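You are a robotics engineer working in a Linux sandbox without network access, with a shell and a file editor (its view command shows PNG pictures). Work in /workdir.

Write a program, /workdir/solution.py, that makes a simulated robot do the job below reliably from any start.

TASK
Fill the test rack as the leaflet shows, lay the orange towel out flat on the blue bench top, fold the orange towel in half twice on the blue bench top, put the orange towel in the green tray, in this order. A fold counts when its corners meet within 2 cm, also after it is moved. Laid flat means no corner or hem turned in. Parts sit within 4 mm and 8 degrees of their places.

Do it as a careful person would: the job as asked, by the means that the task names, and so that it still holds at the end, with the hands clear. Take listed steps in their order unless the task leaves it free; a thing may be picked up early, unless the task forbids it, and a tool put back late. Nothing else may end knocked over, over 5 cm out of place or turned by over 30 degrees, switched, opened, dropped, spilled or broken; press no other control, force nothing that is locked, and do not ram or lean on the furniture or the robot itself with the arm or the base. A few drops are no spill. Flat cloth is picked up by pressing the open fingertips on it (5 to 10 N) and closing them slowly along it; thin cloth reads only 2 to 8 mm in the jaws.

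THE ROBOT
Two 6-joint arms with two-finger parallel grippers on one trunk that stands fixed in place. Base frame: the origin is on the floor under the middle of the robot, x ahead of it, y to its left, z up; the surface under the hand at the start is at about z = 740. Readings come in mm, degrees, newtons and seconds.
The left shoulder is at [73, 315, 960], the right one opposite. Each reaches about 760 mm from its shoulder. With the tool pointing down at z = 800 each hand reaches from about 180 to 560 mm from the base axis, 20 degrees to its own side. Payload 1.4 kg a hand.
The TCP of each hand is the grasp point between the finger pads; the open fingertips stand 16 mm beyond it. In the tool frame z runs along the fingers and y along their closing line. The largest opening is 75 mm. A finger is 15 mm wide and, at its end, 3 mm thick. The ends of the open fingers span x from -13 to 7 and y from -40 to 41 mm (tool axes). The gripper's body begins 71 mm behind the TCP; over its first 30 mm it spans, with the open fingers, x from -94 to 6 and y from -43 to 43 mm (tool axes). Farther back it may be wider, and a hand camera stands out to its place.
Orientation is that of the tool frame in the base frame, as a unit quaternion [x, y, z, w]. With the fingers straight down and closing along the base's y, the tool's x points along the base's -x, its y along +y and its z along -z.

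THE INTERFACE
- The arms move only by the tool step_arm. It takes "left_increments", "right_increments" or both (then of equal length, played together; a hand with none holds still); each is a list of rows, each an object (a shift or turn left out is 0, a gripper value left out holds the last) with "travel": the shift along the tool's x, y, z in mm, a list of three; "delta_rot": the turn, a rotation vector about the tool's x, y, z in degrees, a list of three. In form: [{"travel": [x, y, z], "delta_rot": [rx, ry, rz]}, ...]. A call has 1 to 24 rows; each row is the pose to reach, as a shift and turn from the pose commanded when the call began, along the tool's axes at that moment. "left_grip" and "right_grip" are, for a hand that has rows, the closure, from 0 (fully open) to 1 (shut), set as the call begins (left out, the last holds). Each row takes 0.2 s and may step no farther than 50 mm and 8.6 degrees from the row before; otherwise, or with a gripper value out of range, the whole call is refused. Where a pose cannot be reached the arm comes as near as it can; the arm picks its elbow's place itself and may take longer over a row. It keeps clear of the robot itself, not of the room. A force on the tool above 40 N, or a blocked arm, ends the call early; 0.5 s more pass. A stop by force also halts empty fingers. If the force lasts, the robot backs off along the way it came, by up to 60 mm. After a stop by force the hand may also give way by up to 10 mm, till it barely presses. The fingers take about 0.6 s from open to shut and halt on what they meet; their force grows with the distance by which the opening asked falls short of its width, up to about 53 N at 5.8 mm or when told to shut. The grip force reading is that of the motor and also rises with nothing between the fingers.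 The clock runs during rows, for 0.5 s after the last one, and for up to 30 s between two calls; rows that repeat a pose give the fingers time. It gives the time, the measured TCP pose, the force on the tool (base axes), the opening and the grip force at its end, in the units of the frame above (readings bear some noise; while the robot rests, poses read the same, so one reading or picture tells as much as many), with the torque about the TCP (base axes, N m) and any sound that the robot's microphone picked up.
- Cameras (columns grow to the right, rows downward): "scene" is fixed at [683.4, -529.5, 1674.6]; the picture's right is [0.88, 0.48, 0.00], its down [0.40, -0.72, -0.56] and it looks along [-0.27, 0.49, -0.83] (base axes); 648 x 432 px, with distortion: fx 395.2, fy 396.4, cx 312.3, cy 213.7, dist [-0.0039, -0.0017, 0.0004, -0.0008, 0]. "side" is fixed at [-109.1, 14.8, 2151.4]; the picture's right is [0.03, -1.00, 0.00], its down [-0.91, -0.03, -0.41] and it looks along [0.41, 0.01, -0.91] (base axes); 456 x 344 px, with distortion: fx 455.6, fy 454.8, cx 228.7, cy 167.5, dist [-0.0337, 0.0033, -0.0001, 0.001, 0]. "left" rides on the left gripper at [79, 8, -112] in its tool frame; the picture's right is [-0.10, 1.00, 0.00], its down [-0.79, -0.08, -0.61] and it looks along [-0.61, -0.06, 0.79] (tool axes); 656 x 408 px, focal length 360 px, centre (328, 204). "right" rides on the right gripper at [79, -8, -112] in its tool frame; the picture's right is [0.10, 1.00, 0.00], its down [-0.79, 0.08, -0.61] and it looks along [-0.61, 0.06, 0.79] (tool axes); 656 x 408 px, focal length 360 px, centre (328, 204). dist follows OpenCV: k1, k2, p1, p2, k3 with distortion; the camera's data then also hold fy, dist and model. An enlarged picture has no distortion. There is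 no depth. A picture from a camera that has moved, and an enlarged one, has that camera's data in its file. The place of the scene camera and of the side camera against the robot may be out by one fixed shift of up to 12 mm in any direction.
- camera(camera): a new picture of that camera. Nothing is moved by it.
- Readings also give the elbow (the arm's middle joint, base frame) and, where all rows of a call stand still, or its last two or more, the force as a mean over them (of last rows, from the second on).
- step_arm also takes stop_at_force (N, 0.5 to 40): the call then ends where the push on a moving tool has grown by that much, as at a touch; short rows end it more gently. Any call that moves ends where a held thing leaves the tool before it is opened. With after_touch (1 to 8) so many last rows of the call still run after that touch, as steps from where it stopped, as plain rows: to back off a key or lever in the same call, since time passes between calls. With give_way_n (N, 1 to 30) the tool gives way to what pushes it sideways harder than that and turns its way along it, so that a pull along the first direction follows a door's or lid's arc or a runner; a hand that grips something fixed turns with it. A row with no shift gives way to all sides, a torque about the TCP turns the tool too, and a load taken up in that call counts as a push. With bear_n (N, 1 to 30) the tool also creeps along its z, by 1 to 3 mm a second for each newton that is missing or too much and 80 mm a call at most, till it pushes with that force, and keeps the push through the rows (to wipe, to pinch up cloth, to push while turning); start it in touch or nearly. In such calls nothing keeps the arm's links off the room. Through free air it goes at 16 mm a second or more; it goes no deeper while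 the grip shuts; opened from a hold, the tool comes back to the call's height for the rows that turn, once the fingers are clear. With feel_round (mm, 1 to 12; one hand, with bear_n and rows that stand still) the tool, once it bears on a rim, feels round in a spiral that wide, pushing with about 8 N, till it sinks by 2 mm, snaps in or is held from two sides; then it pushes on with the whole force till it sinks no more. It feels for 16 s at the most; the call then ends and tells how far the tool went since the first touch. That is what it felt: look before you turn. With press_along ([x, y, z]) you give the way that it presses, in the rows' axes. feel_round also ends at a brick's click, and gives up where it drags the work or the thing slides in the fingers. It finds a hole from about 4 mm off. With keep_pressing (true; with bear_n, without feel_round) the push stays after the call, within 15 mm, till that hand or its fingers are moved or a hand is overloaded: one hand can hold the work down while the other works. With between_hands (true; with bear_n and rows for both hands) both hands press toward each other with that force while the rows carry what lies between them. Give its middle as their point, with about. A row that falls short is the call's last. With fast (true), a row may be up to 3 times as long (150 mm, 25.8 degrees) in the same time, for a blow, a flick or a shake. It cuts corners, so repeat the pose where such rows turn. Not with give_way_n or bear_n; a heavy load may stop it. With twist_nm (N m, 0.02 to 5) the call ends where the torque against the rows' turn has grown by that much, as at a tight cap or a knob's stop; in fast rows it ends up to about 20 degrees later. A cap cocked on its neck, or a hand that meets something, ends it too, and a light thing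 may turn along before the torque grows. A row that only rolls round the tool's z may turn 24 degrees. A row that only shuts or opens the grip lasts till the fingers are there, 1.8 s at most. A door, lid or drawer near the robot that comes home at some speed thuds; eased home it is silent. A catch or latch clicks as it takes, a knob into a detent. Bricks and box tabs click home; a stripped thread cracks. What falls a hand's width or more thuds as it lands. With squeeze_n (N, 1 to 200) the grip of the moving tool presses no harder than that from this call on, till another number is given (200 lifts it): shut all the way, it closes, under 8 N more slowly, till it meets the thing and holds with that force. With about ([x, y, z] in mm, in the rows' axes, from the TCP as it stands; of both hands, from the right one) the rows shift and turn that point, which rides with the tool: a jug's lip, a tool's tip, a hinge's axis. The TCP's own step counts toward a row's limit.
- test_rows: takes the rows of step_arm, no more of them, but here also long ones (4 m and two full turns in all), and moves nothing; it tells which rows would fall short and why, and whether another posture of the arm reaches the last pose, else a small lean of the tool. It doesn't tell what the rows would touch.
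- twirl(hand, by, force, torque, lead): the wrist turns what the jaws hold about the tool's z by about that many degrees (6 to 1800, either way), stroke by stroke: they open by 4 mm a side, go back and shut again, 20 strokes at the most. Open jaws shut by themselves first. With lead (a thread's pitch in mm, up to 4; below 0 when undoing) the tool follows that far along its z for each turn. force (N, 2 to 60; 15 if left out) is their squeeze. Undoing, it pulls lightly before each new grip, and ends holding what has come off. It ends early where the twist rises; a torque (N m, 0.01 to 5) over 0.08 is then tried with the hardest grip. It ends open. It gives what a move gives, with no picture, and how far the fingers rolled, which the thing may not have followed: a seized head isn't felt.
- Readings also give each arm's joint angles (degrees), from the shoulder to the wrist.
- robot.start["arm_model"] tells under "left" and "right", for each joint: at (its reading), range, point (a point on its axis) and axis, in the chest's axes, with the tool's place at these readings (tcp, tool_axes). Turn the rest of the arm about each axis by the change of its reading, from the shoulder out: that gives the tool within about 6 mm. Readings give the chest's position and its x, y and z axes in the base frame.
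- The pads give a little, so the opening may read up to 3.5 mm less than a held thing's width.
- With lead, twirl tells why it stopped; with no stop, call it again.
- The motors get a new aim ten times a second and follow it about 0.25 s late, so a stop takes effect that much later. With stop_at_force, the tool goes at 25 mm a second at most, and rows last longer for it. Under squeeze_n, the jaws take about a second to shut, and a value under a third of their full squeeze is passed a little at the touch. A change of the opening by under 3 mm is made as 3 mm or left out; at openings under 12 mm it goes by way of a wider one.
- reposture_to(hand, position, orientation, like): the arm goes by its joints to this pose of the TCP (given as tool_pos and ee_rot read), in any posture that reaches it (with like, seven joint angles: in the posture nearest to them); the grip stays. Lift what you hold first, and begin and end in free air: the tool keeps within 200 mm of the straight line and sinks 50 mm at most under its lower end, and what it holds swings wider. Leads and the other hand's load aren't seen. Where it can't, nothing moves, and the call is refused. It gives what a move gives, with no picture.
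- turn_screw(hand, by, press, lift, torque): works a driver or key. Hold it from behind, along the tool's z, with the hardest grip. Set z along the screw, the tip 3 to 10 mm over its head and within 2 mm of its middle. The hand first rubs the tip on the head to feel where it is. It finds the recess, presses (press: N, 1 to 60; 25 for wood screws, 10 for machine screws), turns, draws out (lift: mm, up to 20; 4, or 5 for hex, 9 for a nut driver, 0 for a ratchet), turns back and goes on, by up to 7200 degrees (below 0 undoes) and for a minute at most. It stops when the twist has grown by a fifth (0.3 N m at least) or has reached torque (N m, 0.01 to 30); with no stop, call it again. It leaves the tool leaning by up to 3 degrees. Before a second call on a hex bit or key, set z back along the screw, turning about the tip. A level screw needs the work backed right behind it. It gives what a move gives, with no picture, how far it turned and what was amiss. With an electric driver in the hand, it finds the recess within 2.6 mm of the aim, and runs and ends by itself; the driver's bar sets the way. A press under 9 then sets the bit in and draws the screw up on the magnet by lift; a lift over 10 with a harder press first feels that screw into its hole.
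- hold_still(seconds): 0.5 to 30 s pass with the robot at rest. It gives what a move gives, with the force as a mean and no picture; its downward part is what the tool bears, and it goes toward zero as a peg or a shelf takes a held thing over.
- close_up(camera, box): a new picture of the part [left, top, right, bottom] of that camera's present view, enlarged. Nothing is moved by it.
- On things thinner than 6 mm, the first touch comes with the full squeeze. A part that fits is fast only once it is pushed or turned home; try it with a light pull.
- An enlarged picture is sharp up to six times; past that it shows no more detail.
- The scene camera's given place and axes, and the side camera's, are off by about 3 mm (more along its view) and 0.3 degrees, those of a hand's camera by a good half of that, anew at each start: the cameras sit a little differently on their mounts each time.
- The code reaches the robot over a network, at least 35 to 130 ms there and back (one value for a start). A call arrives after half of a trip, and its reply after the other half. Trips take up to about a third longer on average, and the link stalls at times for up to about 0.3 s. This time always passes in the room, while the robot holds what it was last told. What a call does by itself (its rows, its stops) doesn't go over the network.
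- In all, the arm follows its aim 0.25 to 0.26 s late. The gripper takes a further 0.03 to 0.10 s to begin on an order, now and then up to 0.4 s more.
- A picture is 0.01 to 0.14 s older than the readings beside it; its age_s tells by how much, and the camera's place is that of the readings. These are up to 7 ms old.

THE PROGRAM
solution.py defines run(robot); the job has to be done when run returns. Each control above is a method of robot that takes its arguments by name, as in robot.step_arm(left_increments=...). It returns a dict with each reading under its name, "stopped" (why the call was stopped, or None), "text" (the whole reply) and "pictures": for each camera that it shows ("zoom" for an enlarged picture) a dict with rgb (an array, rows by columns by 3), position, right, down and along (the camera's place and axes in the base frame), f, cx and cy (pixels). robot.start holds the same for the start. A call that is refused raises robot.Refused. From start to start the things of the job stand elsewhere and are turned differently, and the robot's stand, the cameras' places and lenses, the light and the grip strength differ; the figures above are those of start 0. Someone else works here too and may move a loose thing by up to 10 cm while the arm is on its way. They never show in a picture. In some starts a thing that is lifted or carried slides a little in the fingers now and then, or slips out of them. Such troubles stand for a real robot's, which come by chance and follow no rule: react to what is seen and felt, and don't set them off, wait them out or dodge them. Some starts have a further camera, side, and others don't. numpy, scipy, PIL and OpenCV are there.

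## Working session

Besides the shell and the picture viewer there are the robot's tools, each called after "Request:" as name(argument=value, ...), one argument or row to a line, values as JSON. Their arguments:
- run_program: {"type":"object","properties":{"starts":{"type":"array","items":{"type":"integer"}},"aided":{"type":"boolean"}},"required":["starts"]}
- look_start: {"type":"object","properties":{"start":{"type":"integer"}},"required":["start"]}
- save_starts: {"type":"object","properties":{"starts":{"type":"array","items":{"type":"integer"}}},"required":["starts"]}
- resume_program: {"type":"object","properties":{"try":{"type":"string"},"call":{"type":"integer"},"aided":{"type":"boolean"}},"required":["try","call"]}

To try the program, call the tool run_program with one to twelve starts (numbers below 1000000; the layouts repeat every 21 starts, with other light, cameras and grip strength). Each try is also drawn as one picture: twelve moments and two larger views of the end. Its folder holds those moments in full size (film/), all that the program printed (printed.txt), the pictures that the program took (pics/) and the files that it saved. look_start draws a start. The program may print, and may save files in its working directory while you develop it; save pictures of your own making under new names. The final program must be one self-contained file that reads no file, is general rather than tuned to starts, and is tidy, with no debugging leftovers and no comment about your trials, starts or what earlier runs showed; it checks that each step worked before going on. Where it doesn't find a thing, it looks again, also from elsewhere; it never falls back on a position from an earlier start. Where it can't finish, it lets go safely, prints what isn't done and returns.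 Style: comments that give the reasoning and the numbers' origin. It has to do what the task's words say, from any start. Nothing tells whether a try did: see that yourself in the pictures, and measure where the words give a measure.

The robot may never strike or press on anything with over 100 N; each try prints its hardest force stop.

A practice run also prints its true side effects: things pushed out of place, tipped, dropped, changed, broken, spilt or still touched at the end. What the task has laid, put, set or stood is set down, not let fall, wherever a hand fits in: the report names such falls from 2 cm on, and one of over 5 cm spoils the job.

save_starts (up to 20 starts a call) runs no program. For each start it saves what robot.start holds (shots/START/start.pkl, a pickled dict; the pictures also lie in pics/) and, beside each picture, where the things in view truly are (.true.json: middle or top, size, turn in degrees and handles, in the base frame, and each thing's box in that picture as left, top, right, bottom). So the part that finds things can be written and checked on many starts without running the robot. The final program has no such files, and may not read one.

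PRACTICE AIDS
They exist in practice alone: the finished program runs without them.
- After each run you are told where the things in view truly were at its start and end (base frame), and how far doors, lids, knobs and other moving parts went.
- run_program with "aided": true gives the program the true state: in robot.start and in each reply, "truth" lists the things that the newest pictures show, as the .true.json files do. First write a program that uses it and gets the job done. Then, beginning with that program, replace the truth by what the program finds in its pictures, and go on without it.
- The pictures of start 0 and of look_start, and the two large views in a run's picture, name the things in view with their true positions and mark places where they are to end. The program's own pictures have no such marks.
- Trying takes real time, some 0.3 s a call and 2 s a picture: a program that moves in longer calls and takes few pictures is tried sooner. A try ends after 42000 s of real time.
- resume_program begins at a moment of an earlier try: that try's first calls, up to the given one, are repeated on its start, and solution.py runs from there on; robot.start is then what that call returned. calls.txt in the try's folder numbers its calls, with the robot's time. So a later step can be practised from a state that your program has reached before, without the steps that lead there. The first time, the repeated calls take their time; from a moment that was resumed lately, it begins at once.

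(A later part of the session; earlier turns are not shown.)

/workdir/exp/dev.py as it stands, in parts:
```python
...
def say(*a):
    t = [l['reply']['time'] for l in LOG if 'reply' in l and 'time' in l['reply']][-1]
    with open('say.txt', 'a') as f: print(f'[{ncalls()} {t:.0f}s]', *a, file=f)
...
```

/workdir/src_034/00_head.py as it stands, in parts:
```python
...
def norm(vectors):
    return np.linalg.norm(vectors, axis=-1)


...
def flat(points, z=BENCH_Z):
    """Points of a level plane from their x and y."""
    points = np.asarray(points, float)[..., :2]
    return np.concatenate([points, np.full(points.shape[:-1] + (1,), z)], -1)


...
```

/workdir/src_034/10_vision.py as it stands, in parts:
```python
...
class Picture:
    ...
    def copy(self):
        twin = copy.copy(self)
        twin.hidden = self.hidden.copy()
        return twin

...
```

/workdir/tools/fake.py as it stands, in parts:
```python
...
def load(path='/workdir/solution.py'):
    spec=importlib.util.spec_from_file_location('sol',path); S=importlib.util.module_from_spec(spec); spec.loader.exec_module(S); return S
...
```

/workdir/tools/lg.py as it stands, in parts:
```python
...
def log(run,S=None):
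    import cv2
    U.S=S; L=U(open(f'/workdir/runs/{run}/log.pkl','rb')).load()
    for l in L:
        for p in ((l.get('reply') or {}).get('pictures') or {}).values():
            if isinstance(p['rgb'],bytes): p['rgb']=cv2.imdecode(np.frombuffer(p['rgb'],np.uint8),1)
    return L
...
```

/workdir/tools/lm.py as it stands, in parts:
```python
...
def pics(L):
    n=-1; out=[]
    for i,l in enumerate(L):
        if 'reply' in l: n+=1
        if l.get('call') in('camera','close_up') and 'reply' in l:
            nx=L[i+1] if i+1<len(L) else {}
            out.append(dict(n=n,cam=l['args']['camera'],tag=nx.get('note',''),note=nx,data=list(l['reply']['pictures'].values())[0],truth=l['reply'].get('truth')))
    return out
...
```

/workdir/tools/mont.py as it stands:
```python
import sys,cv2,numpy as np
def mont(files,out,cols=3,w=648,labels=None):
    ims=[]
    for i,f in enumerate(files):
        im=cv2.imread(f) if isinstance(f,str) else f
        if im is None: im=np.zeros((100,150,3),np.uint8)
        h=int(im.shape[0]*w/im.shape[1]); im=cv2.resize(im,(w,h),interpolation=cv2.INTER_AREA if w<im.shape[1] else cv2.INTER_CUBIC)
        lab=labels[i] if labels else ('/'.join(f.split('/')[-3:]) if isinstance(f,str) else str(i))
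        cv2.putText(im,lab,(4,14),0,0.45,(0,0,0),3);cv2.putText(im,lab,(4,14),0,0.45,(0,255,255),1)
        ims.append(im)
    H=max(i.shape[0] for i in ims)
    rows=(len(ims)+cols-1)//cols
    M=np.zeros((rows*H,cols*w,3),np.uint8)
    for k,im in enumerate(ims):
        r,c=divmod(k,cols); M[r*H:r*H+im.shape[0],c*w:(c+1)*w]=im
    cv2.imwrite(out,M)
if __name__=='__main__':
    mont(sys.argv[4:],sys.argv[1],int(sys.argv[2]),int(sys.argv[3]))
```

```bash
cd /workdir; cat tools/lm.py; cat tools/j2.py; for d in runs/041_start*; do echo "== $(basename $d)"; grep -E "NOSE|turning|lying " $d/say.txt | head -7 | cut -c1-200; done
```

```text
# lm.py run out cols w regex [first last]: montage of logged pictures, tagged by the note that follows
import sys,re; sys.path.insert(0,'/workdir/tools')
from lg import *
from mont import mont
def pics(L):
    n=-1; out=[]
    for i,l in enumerate(L):
        if 'reply' in l: n+=1
        if l.get('call') in('camera','close_up') and 'reply' in l:
            nx=L[i+1] if i+1<len(L) else {}
            out.append(dict(n=n,cam=l['args']['camera'],tag=nx.get('note',''),note=nx,data=list(l['reply']['pictures'].values())[0],truth=l['reply'].get('truth')))
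    return out
if __name__=='__main__':
    P=[]
    for run in sys.argv[1].split(','):
        lo,hi=(int(sys.argv[6]),int(sys.argv[7])) if len(sys.argv)>6 else (0,10**6)
        P+=[dict(p,run=run[4:]) for p in pics(log(run,load())) if re.search(sys.argv[5],p['tag']+':'+p['cam']) and lo<=p['n']<=hi]
    mont([p['data']['rgb'][:,:,::-1].copy() for p in P],sys.argv[2],int(sys.argv[3]),int(sys.argv[4]),[f"{p['run']} {p['n']} {p['tag']}:{p['cam']}" for p in P])
from j1 import *
S,b,P,pic=calibrated(sys.argv[1],sys.argv[2]); ims=[];lab=[]
t=[t for t in P[1]['truth'] if t['name']=='orange towel'][0]
ly=np.array([302,274.])
G=S.grid((ly[0]-30,ly[0]+170),(ly[1]-280,ly[1]+50),1)[:,::-1]
for p in P:
    if not re.search(sys.argv[3],p['tag']) or 'top' in p['tag']: continue
    q=pic(p); out=[]
    for z,f in ((745,np.max),(755,np.min)):
        px=q.project(S.flat(G,z)); m=(S.sample(q.colours['orange'],px)>.5)&q.shows(px)
        out.append([int(f(G[k][m[k]][:,1])-ly[1]) if m[k].any() else None for k in (40,60,80,100,120,140,160)])
    im=S.sample(q.rgb,px)[::-1,:,::-1].copy(); ims.append(im); lab.append(p['tag']); print(p['tag'],*out)
mont(ims,'/workdir/v/p.png',4,420,lab)
== 041_start138
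[201 409s] turning [356.4 -94. ] [356.8 -95.6] true [[374, 292, 743], [371, -105, 743], [355, -97, 751], [364, 297, 749]]
[207 423s] lying [366.  299.6] [373.5 274.5] true [[371, 266, 743], [383, 59, 844], [400, 30, 892], [361, 271, 749]]
[209 427s] NOSE arch 201.5 tip [  66.2 -103.8   44.7] 7.4 [[-2, -8, 3], [26, -133, 26], [20, -152, 57], [-12, -3, 9]]
[211 429s] NOSE pull1 202.5 tip [ 66.8 -85.1  37.5] 7.4 [[-2, -8, 3], [21, -128, 33], [17, -130, 55], [-12, -3, 9]]
[213 430s] NOSE pull2 198.0 tip [ 66.7 -74.7  34.6] 7.4 [[-2, -7, 3], [23, -119, 34], [19, -121, 54], [-12, -2, 9]]
[219 441s] NOSE brushed 194.0 tip [ 67.7 -37.3 137.9] 0.0 [[-2, -7, 3], [5, 0, 23], [-3, 10, 9], [-12, -2, 9]]
== 041_start139
[209 457s] turning [305.5  29.5] [304.4  30.8] true [[306, 421, 743], [312, 28, 743], [302, 31, 751], [299, 424, 749]]
[228 495s] turning [326.   11.2] [323.    7.7] true [[305, 400, 743], [324, 8, 743], [318, 12, 746], [299, 403, 749]]
[235 511s] lying [300.8 401.6] [301.5 376.5] true [[306, 374, 743], [331, 173, 833], [326, 140, 882], [300, 376, 749]]
[237 516s] NOSE arch 193.0 tip [  66.2 -103.2   43.2] 7.2 [[4, -2, 3], [0, -129, 26], [-7, -142, 40], [-1, 0, 9]]
[239 517s] NOSE pull1 194.5 tip [ 65.5 -83.   36.7] 7.2 [[4, -2, 3], [0, -128, 27], [-6, -126, 36], [-1, 0, 9]]
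[241 519s] NOSE pull2 192.8 tip [ 65.2 -72.   33.6] 7.2 [[4, -2, 3], [3, -122, 27], [-7, -117, 36], [-1, 0, 9]]
[247 530s] NOSE brushed 191.0 tip [ 66.8 -38.1 138.1] 0.0 [[4, -2, 3], [-19, -11, 23], [-25, 6, 9], [-1, 0, 8]]
== 041_start140
[362 766s] turning [316.  -75.2] [313.5 -72.5] true [[327, 320, 743], [320, -75, 743], [314, -73, 748], [310, 325, 747]]
[369 782s] lying [310. 324.] [307.5 296.5] true [[324, 292, 743], [359, 65, 872], [361, 59, 885], [307, 297, 747]]
[371 786s] NOSE arch 190.8 tip [  65.1 -104.8   43.9] 7.4 [[16, -4, 3], [36, -150, 33], [31, -156, 43], [0, 0, 7]]
[373 788s] NOSE pull1 192.5 tip [ 66.6 -83.6  37.4] 7.4 [[16, -4, 3], [39, -130, 38], [30, -136, 45], [0, 0, 7]]
[375 790s] NOSE pull2 187.0 tip [ 67.2 -72.4  34. ] 7.4 [[16, -4, 3], [37, -119, 40], [29, -124, 48], [0, 1, 7]]
[381 802s] NOSE brushed 187.0 tip [ 67.5 -38.  137.5] 0.0 [[16, -4, 3], [22, -105, 26], [-3, 16, 9], [0, 1, 7]]
== 041_start141
[260 554s] turning [287.5 -98.5] [287.5 -98.5] true [[289, -100, 750], [299, 294, 751], [310, 292, 743], [301, -105, 743]]
[266 568s] lying [299.5 298.5] [295.5 274.5] true [[311, 36, 881], [296, 270, 751], [308, 269, 743], [323, 46, 852]]
[268 573s] NOSE arch 187.0 tip [  67.3 -104.9   42.5] 7.4 [[8, -144, 39], [0, -4, 11], [12, -5, 3], [17, -124, 25]]
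[270 575s] NOSE pull1 187.5 tip [ 65.9 -83.3  37. ] 7.4 [[4, -121, 39], [0, -4, 11], [12, -5, 3], [16, -123, 26]]
[272 577s] NOSE pull2 185.8 tip [ 66.  -71.3  34.4] 7.4 [[2, -107, 41], [0, -4, 11], [12, -5, 3], [14, -111, 27]]
[278 588s] NOSE brushed 184.0 tip [ 68.3 -38.9 139.6] 0.0 [[-4, 15, 6], [0, -4, 8], [12, -5, 3], [-2, 1, 19]]
== 041_start142
[261 551s] turning [295.5 -98.5] [294.7 -98. ] true [[315, 291, 743], [306, -105, 743], [297, -98, 746], [301, 296, 748]]
[267 565s] lying [305.5 296.5] [299.5 276.5] true [[313, 269, 743], [324, 55, 844], [332, 36, 893], [299, 274, 748]]
[269 570s] NOSE arch 188.2 tip [  66.5 -102.3   43.7] 7.6 [[13, -7, 3], [17, -126, 26], [9, -134, 51], [0, -2, 8]]
[271 571s] NOSE pull1 188.5 tip [ 65.7 -83.   35.5] 7.6 [[13, -7, 3], [15, -120, 32], [9, -115, 49], [0, -2, 8]]
[273 573s] NOSE pull2 187.0 tip [ 66.4 -71.7  33.5] 7.6 [[13, -7, 3], [14, -114, 31], [10, -104, 50], [0, -2, 8]]
[279 584s] NOSE brushed 186.0 tip [ 68.4 -36.1 139.3] 0.0 [[13, -7, 3], [0, 6, 21], [-6, 12, 13], [0, -2, 6]]
== 041_start143
[271 558s] turning [335.5 -94.5] [ 322.4 -100. ] true [[336, 293, 743], [330, -104, 743], [323, -98, 748], [322, 299, 750]]
[277 573s] lying [333.5 300.5] [329.5 274.5] true [[334, 266, 743], [366, 41, 865], [372, 32, 885], [320, 271, 750]]
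[279 577s] NOSE arch 189.0 tip [  67.  -102.4   43.8] 7.3 [[4, -8, 3], [19, -138, 28], [23, -148, 41], [-9, -3, 10]]
[281 578s] NOSE pull1 188.2 tip [ 66.4 -84.1  35.5] 7.3 [[4, -8, 3], [10, -116, 26], [21, -130, 37], [-9, -3, 10]]
[283 580s] NOSE pull2 185.0 tip [ 67.7 -73.6  33.5] 7.3 [[4, -8, 3], [11, -108, 26], [23, -122, 40], [-9, -3, 10]]
[289 591s] NOSE brushed 185.5 tip [ 67.9 -38.6 138.1] 0.0 [[3, -8, 3], [24, -103, 25], [2, 26, 3], [-9, -3, 10]]
== 041_start144
== 041_start145
[284 599s] turning [361.5 -96.5] [ 363.5 -100.5] true [[364, -101, 746], [364, 295, 743], [379, 290, 743], [378, -107, 743]]
[290 613s] lying [364.  297.2] [367.5 273. ] true [[406, 29, 883], [361, 270, 743], [375, 266, 743], [395, 50, 842]]
[292 617s] NOSE arch 195.0 tip [  66.5 -102.2   45.3] 7.0 [[16, -145, 48], [-6, -3, 3], [7, -6, 3], [18, -124, 25]]
[294 619s] NOSE pull1 197.5 tip [ 68.  -83.5  38.7] 7.0 [[14, -123, 44], [-6, -3, 3], [7, -6, 3], [18, -122, 28]]
[296 621s] NOSE pull2 197.2 tip [ 66.9 -74.3  32.9] 7.0 [[11, -113, 41], [-6, -3, 3], [7, -6, 3], [16, -114, 27]]
[302 631s] NOSE brushed 192.5 tip [ 63.6 -37.6 135.4] 0.0 [[-1, 10, 14], [-7, -3, 3], [7, -6, 3], [8, 2, 20]]
== 041_start146
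== 041_start147
[219 435s] turning [312.4 -99.6] [310. -96.] true [[334, 294, 743], [328, -103, 744], [311, -96, 748], [319, 299, 744]]
[226 451s] lying [320.  295.6] [318.7 268. ] true [[327, 265, 743], [355, 57, 843], [371, 30, 884], [312, 268, 744]]
[228 455s] NOSE arch 188.0 tip [  64.5 -101.9   41.8] 7.2 [[8, -2, 3], [26, -129, 25], [40, -157, 44], [-6, 0, 4]]
[230 456s] NOSE pull1 189.0 tip [ 64.2 -82.9  36. ] 7.2 [[8, -2, 3], [18, -114, 26], [31, -135, 45], [-6, 0, 4]]
[232 458s] NOSE pull2 187.2 tip [ 64.4 -72.1  33.5] 7.2 [[8, -2, 3], [20, -108, 27], [30, -124, 45], [-6, 0, 4]]
[238 469s] NOSE brushed 186.5 tip [ 68.1 -37.9 139.7] 0.0 [[8, -2, 3], [11, 6, 19], [-5, 17, 8], [-6, 0, 5]]
== 041_start148
[339 728s] turning [406.6 -97.1] [405.5 -97. ] true [[425, 296, 743], [414, -102, 743], [403, -96, 752], [410, 299, 752]]
[345 743s] lying [414.4 295.2] [439.5 270.5] true [[420, 270, 743], [432, 60, 843], [442, 29, 890], [406, 273, 752]]
[347 747s] NOSE arch 190.0 tip [  70.4 -103.2   45.6] 7.0 [[-19, 0, 3], [14, -125, 26], [12, -144, 51], [-33, 1, 12]]
[349 749s] NOSE pull1 191.0 tip [ 70.9 -83.   37.4] 7.0 [[-19, 0, 3], [10, -116, 30], [3, -115, 43], [-33, 1, 12]]
[351 751s] NOSE pull2 188.0 tip [ 69.1 -72.1  33.2] 7.0 [[-19, 0, 3], [9, -109, 26], [2, -105, 41], [-34, 1, 12]]
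[357 762s] NOSE brushed 184.5 tip [ 66.5 -37.4 135.5] 0.0 [[-19, 0, 3], [27, 21, 22], [21, 32, 3], [-34, 1, 12]]
== 041_start149
[260 550s] turning [295.  -22.5] [293.5 -21. ] true [[294, -21, 749], [299, 375, 752], [308, 370, 745], [309, -26, 744]]
[267 565s] lying [307.  378.5] [297.5 348.5] true [[347, 109, 890], [296, 348, 752], [304, 344, 745], [340, 128, 847]]
[269 569s] NOSE arch 198.0 tip [  66.  -104.6   44. ] 7.8 [[24, -155, 54], [-1, 0, 12], [6, -4, 5], [27, -140, 26]]
[271 571s] NOSE pull1 198.8 tip [ 65.4 -84.3  37.2] 7.8 [[18, -130, 52], [-1, 0, 12], [6, -4, 5], [27, -125, 27]]
[273 573s] NOSE pull2 194.0 tip [ 66.1 -73.   34.1] 7.8 [[19, -118, 50], [-1, 0, 12], [6, -4, 5], [28, -115, 31]]
[279 583s] NOSE brushed 190.5 tip [ 66.3 -38.7 138.6] 0.0 [[-9, 10, 11], [-2, 0, 8], [6, -4, 3], [-1, -2, 21]]
```

```bash
cd /workdir/tools; R=$(for s in 138 139 140 141 142 143 145 147 148 149; do echo -n "041_start$s,"; done | sed 's/,$//'); python3 lm.py $R /workdir/v/p.png 4 480 'peek-fold2' 2>&1 | tail -2; python3 lm.py $R /workdir/v/q.png 5 390 'snap-(hook|fold2)' 2>&1 | tail -2
```

```text
(no output)
```

View /workdir/v/p.png

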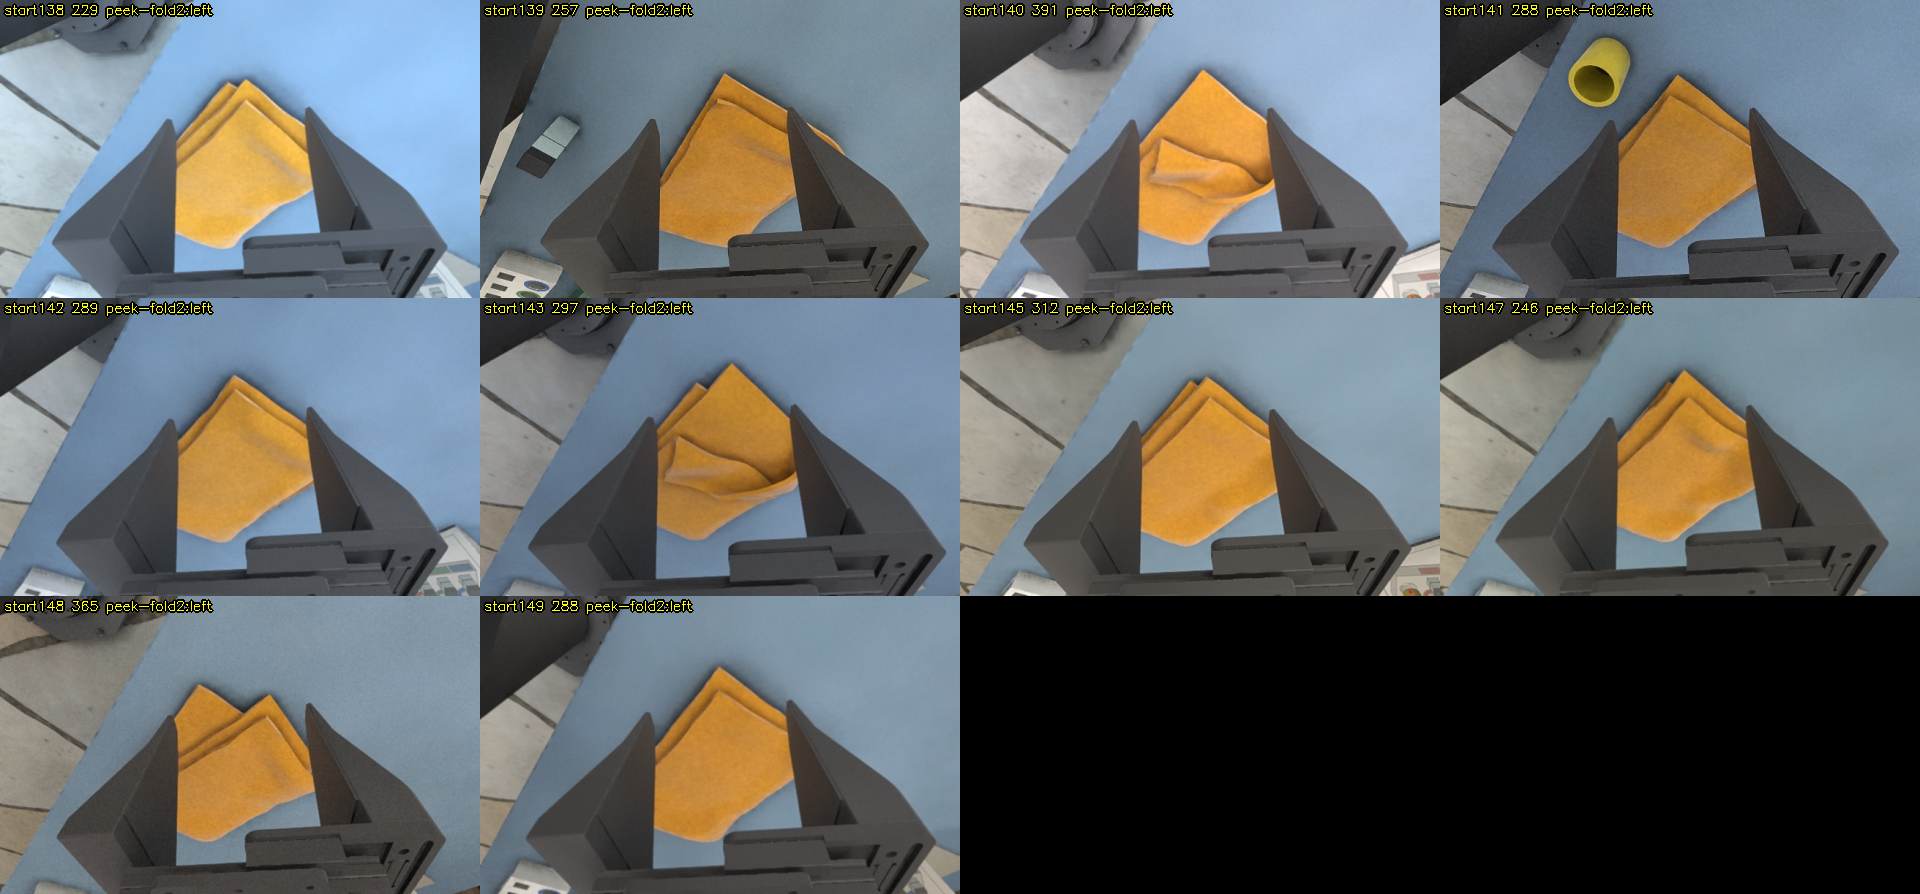

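View /workdir/v/q.png

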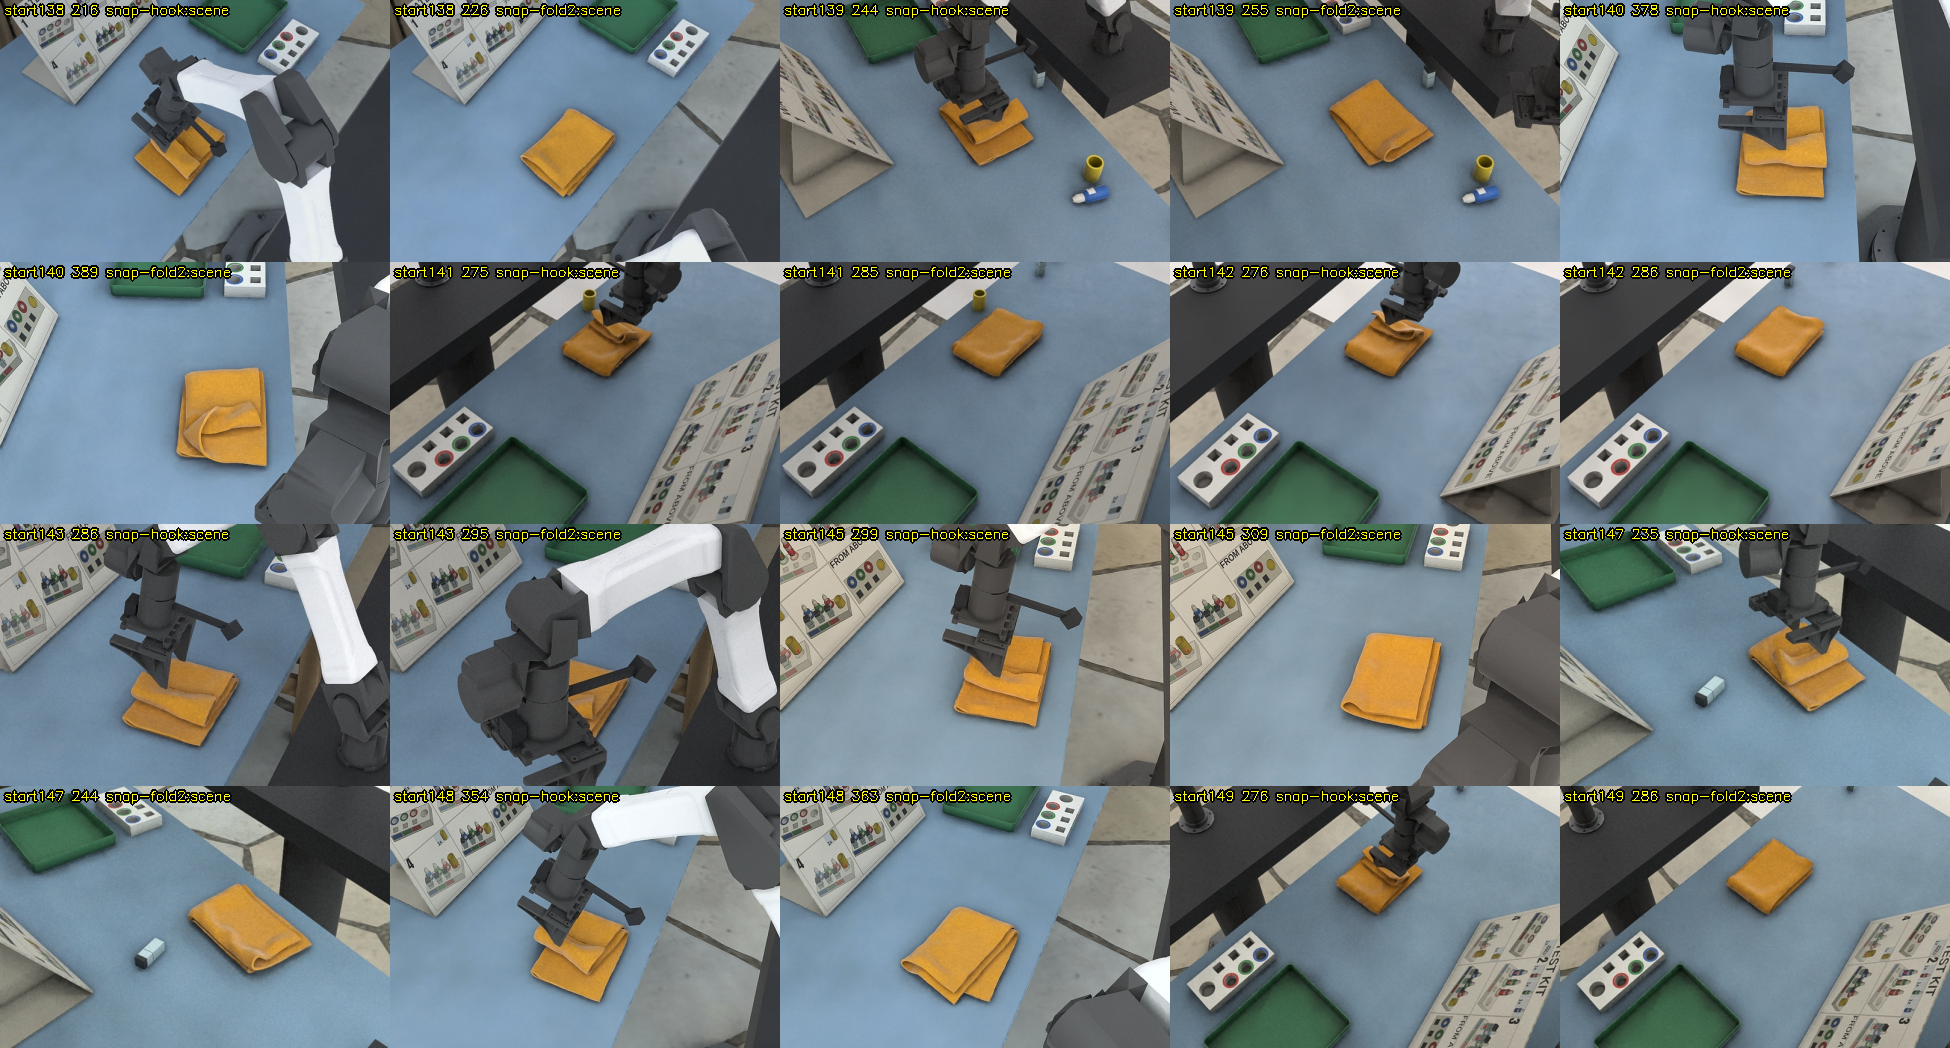

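```bash
cd /workdir/tools; cat > k1.py <<'E'
# k1.py RUN: corners B1 T1 T2 B2 through the stages, in the towel's frame, relative to their mean
import sys,re,glob,ast,numpy as np
for d in sorted(glob.glob(f'/workdir/runs/{sys.argv[1]}_start*')):
    order=None; yaw=0; print('==',d[-3:])
    lines=open(d+'/say.txt').read().splitlines()
    for i,l in enumerate(lines):
        m=re.search(r'snap (\S+) (\[\[.*\]\]) \S+ w (\[.*\])',l)
        if not m: continue
        tag,c=m[1],np.array(ast.literal_eval(m[2]),float)
        if tag=='flat': order=None; flat=c
        if tag=='fold1':
            far=flat[:,0]>flat[:,0].mean(); left=flat[:,1]>flat[:,1].mean()
            try: order=[int(np.where(a&b)[0][0]) for a,b in((far,left),(~far,left),(~far,~left),(far,~left))]
            except IndexError: order=None; continue
            q=c[order]; print('  strip T-B left',np.int32(q[1]-q[0])[:2],'right',np.int32(q[2]-q[3])[:2],'flat sides',np.int32(np.linalg.norm(flat[order]-np.roll(flat[order],-1,0),axis=1)))
        if order and tag in('fold2','scooped','shut','tray'):
            r=re.search(r'RECT \S+ \[.*?\] (-?\d+) (\[.*?\])',lines[i+1])
            if r: yaw=np.radians(float(r[1]))
            q=c[order]; z=q[:,2]-740; q=(q[:,:2]-np.median(q[:,:2],0))@np.array([[np.cos(yaw),-np.sin(yaw)],[np.sin(yaw),np.cos(yaw)]])
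            D=np.linalg.norm(q[:,None]-q,axis=2)
            print(f'  {tag:8s} x',np.int32(q[:,0].round()),'y',np.int32(q[:,1].round()),'z',np.int32(z),'cyc',round(max(D[k,k-1] for k in range(4))),'max',round(D.max()),m[3] if tag=='shut' else r[2] if r else '')
E
python3 k1.py 041 | grep -v scooped; python3 i2.py 034 | head -30
```

```text
== 138
  strip T-B left [-10   5] right [-16   8] flat sides [278 397 275 398]
  fold2    x [ 1 -9 -1  8] y [-6 -1 12  1] z [ 3  9  9 23] cyc 16 max 18 [151.1 217.1]
  shut     x [ 0 -9  0  4] y [-2  2 14 -2] z [ 3  9 10 24] cyc 17 max 17 [74.9, 10.9]
  tray     x [-5 -2  2  6] y [-8  3 10 -3] z [ 7 12 16 27] cyc 14 max 18 [158.2 225.4]
== 139
  strip T-B left [-7  3] right [-10   3] flat sides [273 394 276 389]
  fold2    x [ 14   9 -14 -10] y [ -3   0   8 -10] z [ 3  8  9 23] cyc 25 max 31 [164.9 217.2]
  shut     x [ 14   9 -13 -10] y [ -4   0   9 -10] z [ 3  8 10 23] cyc 25 max 30 [74.6, 9.0]
  tray     x [  7   8  -8 -11] y [ -2   4   6 -17] z [ 7 12 17 29] cyc 24 max 28 [164. 238.]
== 140
  strip T-B left [-17   5] right [-6  2] flat sides [277 400 278 397]
  fold2    x [  8  -8 -12  14] y [  -3    3   18 -104] z [ 3  7  9 26] cyc 125 max 125 [150.6 214.5]
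  shut     x [  8  -8 -12  15] y [  -3    3   17 -115] z [ 3  7 10 26] cyc 135 max 135 [75.0, 10.9]
  tray     x [ 18   8  -8 -10] y [-4  4 10 -6] z [ 7  9 11 20] cyc 28 max 30 [165. 227.]
== 141
  strip T-B left [-11   2] right [-12   5] flat sides [276 390 259 381]
  fold2    x [14  2 -4 -2] y [-4 -3 17  3] z [ 3  8  6 19] cyc 21 max 27 [149.5 220.7]
  shut     x [14  2 -2 -2] y [-2 -1 19  1] z [ 3  8  6 19] cyc 20 max 26 [74.9, 10.9]
  tray     x [32  2 -2 -2] y [  0   0   8 -10] z [ 7  7 11 18] cyc 36 max 36 [163. 217.]
== 142
  strip T-B left [-14   5] right [-9  7] flat sides [277 398 274 378]
  fold2    x [14  0 -6  0] y [-10  -4  10   4] z [ 3  6 13 21] cyc 20 max 28 [153. 221.]
  shut     x [15  2 -3 -2] y [-8  0 14  0] z [ 3  6 14 22] cyc 19 max 28 [74.9, 11.0]
  tray     x [24  4 -5 -4] y [-2  3  6 -6] z [ 7  9 18 22] cyc 28 max 30 [160.9 228.4]
== 143
  strip T-B left [-14   6] right [-7  6] flat sides [277 399 279 399]
  fold2    x [  0 -12   0  21] y [ -3   3  33 -98] z [ 3 10  3 25] cyc 132 max 132 [146.8 218.2]
  shut     x [  0 -13   1  17] y [  -3    4   32 -103] z [ 3 10  3 25] cyc 136 max 136 [74.8, 6.2]
  tray     x [ 3 -2  3 -5] y [-9 -3 26  2] z [ 7 14 42 34] cyc 29 max 35 [163.1 237.1]
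== 144
  strip T-B left [ 7 28] right [-23  26] flat sides [279 399 277 398]
== 145
  strip T-B left [-15   5] right [-14   6] flat sides [278 398 278 399]
  fold2    x [  5 -10  -5   5] y [-6 -3 11  3] z [ 3  3 14 20] cyc 16 max 20 [154.3 223.7]
  shut     x [ 6 -9 -3  3] y [-4  0 14  0] z [ 3  3 14 22] cyc 16 max 21 [74.9, 9.0]
  tray     x [ 0 -4  0  7] y [-5  6  7 -9] z [ 7 11 19 26] cyc 17 max 18 [155.8 223.8]
== 146
== 147
  strip T-B left [-15   5] right [-17   7] flat sides [267 334 278 389]
  fold2    x [ 6 -8 -6 10] y [-6 -3 15  3] z [ 3  5  8 19] cyc 20 max 25 [155. 217.]
  shut     x [ 7 -8 -5  5] y [-4  0 18  0] z [ 3  5  8 20] cyc 21 max 24 [75.0, 9.0]
  tray     x [ 1 -1 -4  5] y [ -2   2   9 -10] z [ 7 12 17 25] cyc 21 max 21 [160.3 224.5]
== 148
  strip T-B left [-15   3] right [-11   6] flat sides [271 385 274 398]
  fold2    x [-18 -33  16  24] y [-16 -16  25  14] z [ 3 12  3 22] cyc 64 max 65 [183.6 222.3]
== 149
  strip T-B left [-9  5] right [-15   5] flat sides [271 386 271 397]
  fold2    x [ 8  0 -7  0] y [-3  1 12 -1] z [ 3  8 11 21] cyc 15 max 22 [152.1 222.9]
126 ['3', '0'] L len 278 seen-true [-4. -1.] bow  -4 T-B [-13.  -1.   4.] | R len 277 seen-true [2. 3.] bow  -2 T-B [-25. -14.  18.] ['3.9', '4.2']
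128 ['3', '16'] L len 271 seen-true [-6. -4.] bow  -7 T-B [-9.  9.  6.] | R len 272 seen-true [-2. 18.] bow -18 T-B [-9.  8.  8.] ['4.3', '3.7']
129 ['6', '9'] L len 278 seen-true [-3. -1.] bow  -2 T-B [-10. -12.   6.] | R len 278 seen-true [-2. 14.] bow  -9 T-B [29. -8. 10.] ['4.2', '4.1']
130 ['6', '9'] L len 275 seen-true [-6. -1.] bow  -2 T-B [25.  2.  6.] | R len 278 seen-true [-2. 15.] bow -13 T-B [27.  4.  7.] ['3.9', '4.3']
131 ['6', '16'] L len 268 seen-true [-4. -2.] bow  -2 T-B [-9. -6.  8.] | R len 273 seen-true [ 1. 21.] bow -14 T-B [26. -3. 14.] ['4.0', '3.8']
132 ['6', '9'] L len 272 seen-true [-5. -2.] bow   3 T-B [27.  2.  8.] | R len 273 seen-true [-1. 17.] bow -14 T-B [25.  3. 11.] ['6.5', '8.2']
133 ['6', '9'] L len 279 seen-true [-0. -1.] bow  -3 T-B [ -9. -12.   4.] | R len 275 seen-true [-0. 14.] bow -13 T-B [33. -8. 12.] ['4.1', '6.3']
134 ['3', '0'] L len 262 seen-true [ 0. -2.] bow   2 T-B [-8. -8.  9.] | R len 272 seen-true [-5.  6.] bow   2 T-B [ 5. -4. 10.] ['4.2', '5.1']
135 ['3', '16'] L len 278 seen-true [ -3. -11.] bow -11 T-B [-10.   3.   4.] | R len 278 seen-true [-4. 19.] bow -16 T-B [18.  5.  7.] ['4.1', '5.4']
136 ['6', '16'] L len 277 seen-true [-6. -2.] bow  -6 T-B [26. 15.  2.] | R len 277 seen-true [-2. 27.] bow -20 T-B [ 7. 19.  8.] ['3.8', '4.5']
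137 ['3', '0'] L len 273 seen-true [-6. -2.] bow  -2 T-B [ -6. -12.   4.] | R len 274 seen-true [-1.  3.] bow  -4 T-B [ 29. -11.   9.] ['4.3', '4.3']
```

```bash
cd /workdir/tools; R=$(for s in 138 139 140 141 142 143 145 147; do echo -n "041_start$s,"; done | sed 's/,$//'); python3 - <<E
from lm import *
ims=[];lab=[]
S=load()
for run in "$R".split(','):
    P=pics(log(run,S)); i=[k for k,p in enumerate(P) if p['tag']=='snap-shut'][0]
    sel=[P[i]]+[[p for p in P[i:] if p['tag']==t][0] for t in('snap-hang','snap-laid','snap-tray')]
    ims+=[p['data']['rgb'][:,:,::-1].copy() for p in sel]; lab+=[run[-3:]+p['tag'] for p in sel]
mont(ims,'/workdir/v/p.png',8,245,lab)
E
```

```text
(no output)
```

View /workdir/v/p.png

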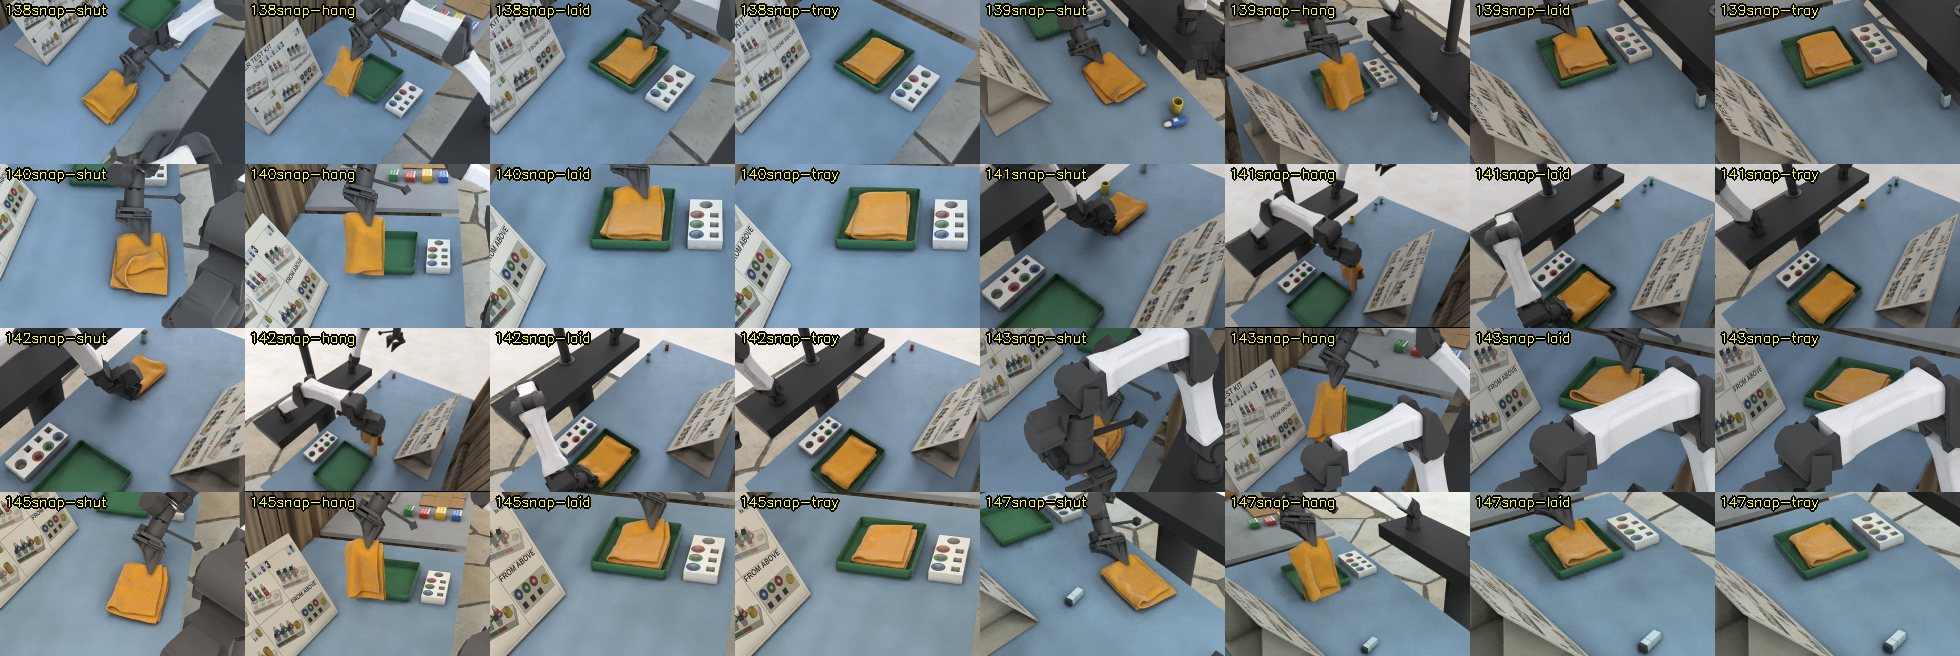

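```bash
cd /workdir; for r in 034 041; do for d in runs/${r}_start*; do s=${d##*start}; [ $s = 127 ] && continue; echo -n "$s L$((s%21)): "; grep -E "OPEN|REFINE|SMOOTH|TROUBLE|RECT flat|STEP the first" $d/say.txt | awk '/STEP the first/{print "=> FOLD"; exit} /OPEN/{printf "O"} /REFINE/{printf "R"} /SMOOTH/{printf "S"} /TROUBLE/{ if(/neither/)printf "(hem)"; else if(/both flaps/)printf "(flaps)"; else if(/unfolded/)printf "(cone)"; else if(/no corner/)printf "(nocorner)"; else if(/beyond/)printf "(far)"; else printf "(%s %s %s %s)",$5,$6,$7,$8} /RECT/{for(i=1;i<=NF;i++) if($i=="open") printf "%s ", $(i+1)}'; echo; done; done | grep -v '^$'
```

```text
126 L0: O0.82 S0.95 S1.0 => FOLD
128 L2: O0.84 S1.0 => FOLD
129 L3: O0.96 S1.0 => FOLD
130 L4: O0.84 S1.0 => FOLD
131 L5: O0.98 => FOLD
132 L6: O(flaps)0.54 O(hem)0.71 R0.99 => FOLD
133 L7: O0.92 S0.96 S0.97 R0.96 S1.0 => FOLD
134 L8: O0.98 => FOLD
135 L9: O0.86 S1.0 S1.0 => FOLD
136 L10: O0.89 S1.0 => FOLD
137 L11: (vial does not go)O(cone)0.32 O(hem)0.54 R(right hand has caught)0.52 O1.0 S1.0 => FOLD
138 L12: O0.83 S1.0 => FOLD
139 L13: O0.76 S1.0 => FOLD
140 L14: O0.38 R0.57 O(hem)0.73 S0.8 S0.81 R0.88 S1.0 => FOLD
141 L15: O(hem)0.63 R0.95 S1.0 S1.0 => FOLD
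142 L16: O0.96 O0.74 S0.96 => FOLD
143 L17: O(flaps)0.56 O0.97 S1.0 => FOLD
144 L18: O(hem)0.58 O(towel's corner is not)0.45 O(cone)0.29 O(hem)0.66 R0.84 S1.0 => FOLD
145 L19: O(hem)0.61 R0.7 R0.97 S1.0 => FOLD
146 L20: O(flaps)0.55 O(flaps)0.68 O(cone)0.49 O(hem)0.51 O(flaps)0.54 (towel does not come)(time is up )
147 L0: O0.89 S0.97 S0.98 => FOLD
148 L1: O(nocorner)0.5 O(cone)0.32 O(hem)0.52 O0.99 => FOLD
149 L2: O0.95 S(towel's corner is not)0.96 R0.99 => FOLD
```

```bash
cd /workdir; for s in 140 141 143 144 145 146 148; do echo "== $s"; grep -E "pinch (left|right)|cone|tips|TROUBLE|STEP the first|OPEN" runs/041_start$s/say.txt | awk '/STEP the first/{exit} {print}' | sed 's/inset //; s/open //; s/ in -\?[0-9]* yaw -\?[0-9]*//' | cut -c1-170 | head -32; done
```

```text
== 140
[79 167s] OPEN 
[85 182s] pinch left corner 3 31 34 56 lean 0 w 4.0 True
[96 209s] cone 327
[101 220s] pinch right corner 1 63 34 56 lean 24 w 7.0 True
[115 242s] tips [([586, 196], 155, 0.7), ([512, 392], 55, 1.0), ([340, 266], 202, 1.0), ([396, 90], 282, 1.0), ([610, 28], 322, 0.58), ([596, -10], 356, 0.8), ([582, 264]
[120 254s] pinch right corner 2 6 34 56 lean 16 w 4.9 True
[143 303s] pinch left corner 3 2 34 56 lean 0 w 3.0 True
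[151 323s] pinch right corner 1 70 34 56 lean 0 w 5.5 True
[170 359s] OPEN 
[176 374s] pinch left corner 0 1 34 56 lean 0 w 4.4 True
[186 398s] cone 345
[191 411s] pinch right corner 1 32 34 56 lean 16 w 4.5 True
[204 432s] tips [([568, 184], 142, 0.62), ([338, 324], 191, 1.0), ([402, -62], 403, 0.3), ([574, 250], 84, 1.0), ([546, 318], 17, 1.0), ([582, 52], 274, 0.64)]
[204 432s] TROUBLE the hem that lies ends at neither hand
[281 593s] pinch left corner 3 2 34 56 lean 0 w 3.9 True
[286 606s] pinch right corner 2 4 34 56 lean 0 w 4.3 True
== 141
[80 168s] OPEN 
[86 185s] pinch left corner 3 36 34 56 lean 0 w 7.8 True
[93 198s] pinch left corner 3 37 30 44 lean 0 w 7.4 True
[101 218s] pinch left corner 2 3 34 56 lean 0 w 3.5 True
[111 242s] cone 358
[116 256s] pinch right corner 0 12 34 56 lean 32 w 4.3 True
[133 284s] tips [([504, 362], 26, 1.0), ([332, 38], 349, 0.58), ([362, 208], 197, 1.0), ([570, -100], 441, 0.96)]
[133 284s] TROUBLE the hem that lies ends at neither hand
[153 329s] pinch left corner 1 4 34 56 lean 0 w 3.5 True
[159 346s] pinch right corner 0 16 34 56 lean 32 w 5.9 True
== 143
[89 174s] OPEN 
[94 187s] pinch left corner 3 32 34 56 lean 0 w 8.4 True
[101 204s] pinch left corner 3 40 30 44 lean 0 w 6.2 True
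[111 226s] cone 365
[116 238s] pinch right corner 1 45 34 56 lean 16 w 7.6 True
[130 259s] tips [([606, -102], 360, 0.8), ([572, -128], 381, 0.84), ([564, 304], 59, 1.0), ([344, 162], 213, 1.0), ([418, -18], 295, 1.0)]
[135 274s] pinch right corner 2 5 34 56 lean 8 w 8.4 True
[135 274s] TROUBLE the right hand has caught both flaps
[150 305s] OPEN 
[159 329s] pinch left corner 3 1 34 56 lean 0 w 4.3 True
[169 352s] cone 407
[174 364s] pinch right corner 1 3 34 56 lean 0 w 3.2 True
[188 386s] tips [([588, -158], 440, 1.0), ([548, 298], 21, 1.0), ([342, 126], 248, 0.96), ([374, 2], 322, 0.9)]
[193 397s] pinch right corner 2 5 34 56 lean 0 w 4.3 True
== 144
[83 163s] OPEN 
[89 178s] pinch left corner 3 37 34 56 lean 0 w 4.6 True
[100 202s] cone 382
[105 215s] pinch right corner 1 5 34 56 lean 16 w 3.5 True
[120 238s] tips [([548, 484], 117, 0.98), ([574, -10], 381, 1.0), ([574, 396], 53, 0.9), ([348, 278], 202, 0.98), ([370, 154], 267, 0.84)]
[120 238s] TROUBLE the hem that lies ends at neither hand
[135 269s] OPEN 
[141 282s] pinch left corner 0 2 34 56 lean 0 w 4.4 True
[152 306s] cone 322
[152 306s] TROUBLE the towel's corner is not where it was
[167 332s] OPEN 
[172 345s] pinch left corner 2 50 34 56 lean 0 w 4.0 True
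[183 369s] cone 289
[183 369s] TROUBLE the towel has not unfolded as it hung
[196 394s] OPEN 
[202 410s] pinch left corner 3 41 34 56 lean 0 w 8.9 True
[209 424s] pinch left corner 3 37 30 44 lean 0 w 3.8 True
[220 448s] cone 350
[225 462s] pinch right corner 1 25 34 56 lean 24 w 3.8 True
[238 482s] tips [([574, 398], 79, 1.0), ([342, 308], 189, 1.0), ([432, -78], 422, 0.64)]
[238 482s] TROUBLE the hem that lies ends at neither hand
[258 524s] pinch left corner 0 1 34 56 lean 0 w 4.3 True
[263 538s] pinch right corner 1 4 34 56 lean 0 w 3.8 True
== 145
[89 188s] OPEN 
[95 203s] pinch left corner 3 32 34 56 lean 24 w 7.7 True
[102 216s] pinch left corner 3 43 30 44 lean 40 w 8.6 True
[110 236s] pinch left corner 2 4 34 56 lean 32 w 4.2 True
[122 261s] cone 373
[128 275s] pinch right corner 0 40 34 56 lean 40 w 56.3 False
[135 290s] pinch right corner 0 55 42 56 lean 40 w 3.8 True
[151 315s] tips [([374, 8], 352, 0.5), ([588, -166], 460, 0.86), ([424, 160], 204, 1.0), ([574, 284], 11, 0.82), ([622, 244], 67, 1.0)]
[151 315s] TROUBLE the hem that lies ends at neither hand
[172 362s] pinch left corner 1 1 34 56 lean 0 w 3.2 True
[180 382s] pinch right corner 0 5 34 56 lean 10 w 3.8 True
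[204 431s] pinch left corner 2 3 34 56 lean 0 w 5.1 True
[209 444s] pinch right corner 3 6 34 56 lean 0 w 3.8 True
== 146
[90 181s] OPEN 
[95 194s] pinch left corner 3 36 34 56 lean 0 w 7.8 True
[102 209s] pinch left corner 3 45 30 44 lean 0 w 4.1 True
[112 231s] cone 353
[117 244s] pinch right corner 1 17 34 56 lean 40 w 8.5 True
[132 269s] tips [([540, 320], 45, 1.0), ([296, 192], 236, 0.86), ([430, 288], 84, 0.52), ([382, 6], 307, 1.0), ([530, -90], 374, 0.82)]
[137 280s] pinch right corner 2 4 34 56 lean 8 w 8.1 True
[137 280s] TROUBLE the right hand has caught both flaps
[151 309s] OPEN 
[160 330s] pinch left corner 0 3 34 56 lean 0 w 4.4 True
[170 353s] cone 325
[175 365s] pinch right corner 1 5 34 56 lean 16 w 4.8 True
[189 386s] tips [([494, 282], 21, 1.0), ([324, 268], 190, 0.44), ([390, 276], 124, 0.12), ([434, -102], 386, 0.82), ([536, 268], 23, 1.0), ([536, -70], 346, 0.72), ([546,
[194 398s] pinch right corner 2 6 34 56 lean 0 w 0.0 False
[199 409s] pinch right corner 2 7 42 56 lean 0 w 6.7 True
[199 409s] TROUBLE the right hand has caught both flaps
[213 436s] OPEN 
[222 456s] pinch left corner 0 113 34 56 lean 0 w 6.7 True
[231 473s] pinch left corner 0 87 30 44 lean 0 w 4.1 True
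[242 500s] cone 283
[242 500s] TROUBLE the towel has not unfolded as it hung
[255 527s] OPEN 
[261 543s] pinch left corner 0 158 34 56 lean 0 w 8.1 True
[268 557s] pinch left corner 0 128 30 44 lean 0 w 7.4 True
[278 579s] pinch left corner 0 4 34 56 lean 0 w 4.4 True
[288 602s] cone 390
[293 614s] pinch right corner 2 6 34 56 lean 16 w 4.4 True
[310 644s] tips [([534, 414], 86, 1.0), ([546, -114], 445, 0.9), ([560, 344], 47, 0.84), ([342, 46], 333, 0.64), ([560, 32], 301, 0.82), ([546, 284], 55, 1.0)]
[310 644s] TROUBLE the hem that lies ends at neither hand
[322 667s] OPEN 
[329 685s] pinch left corner 3 66 34 56 lean 0 w 7.4 True
[341 707s] pinch left corner 3 2 30 44 lean 0 w 44.0 False
== 148
[79 155s] OPEN 
[86 173s] pinch left corner 3 33 34 56 lean 32 w 6.6 True
[94 189s] pinch left corner 3 35 30 44 lean 40 w 6.6 True
[107 223s] TROUBLE no corner of the towel lay free
[121 248s] OPEN 
[126 262s] pinch left corner 0 0 34 56 lean 0 w 3.1 True
[137 289s] cone 249
[137 289s] TROUBLE the towel has not unfolded as it hung
[152 318s] OPEN 
[157 332s] pinch left corner 1 21 34 56 lean 0 w 9.4 True
[165 349s] pinch left corner 1 39 30 44 lean 0 w 7.0 True
[173 367s] pinch left corner 0 59 34 56 lean 0 w 10.5 True
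[180 381s] pinch left corner 0 39 30 44 lean 0 w 9.0 True
[188 397s] pinch left corner 0 67 34 56 lean 0 w 4.7 True
[199 424s] cone 323
[204 436s] pinch right corner 2 43 34 56 lean 40 w 7.8 True
[220 463s] tips [([506, 196], 128, 0.96), ([686, -130], 385, 0.8), ([606, 258], 18, 1.0), ([518, -48], 316, 0.5), ([644, 244], 22, 1.0), ([552, -70], 328, 0.3)]
[220 463s] TROUBLE the hem that lies ends at neither hand
[235 494s] OPEN 
[242 510s] pinch left corner 3 5 34 56 lean 8 w 56.2 False
[248 524s] pinch left corner 3 2 42 56 lean 8 w 3.5 True
[257 545s] cone 405
[263 561s] pinch right corner 1 4 34 56 lean 32 w 56.2 False
[269 574s] pinch right corner 1 13 42 56 lean 24 w 4.3 True
[284 599s] tips [([666, -164], 436, 0.9), ([458, 150], 200, 1.0), ([604, 282], 18, 1.0), ([456, -20], 332, 1.0)]
[289 611s] pinch right corner 2 3 34 56 lean 8 w 4.3 True
```

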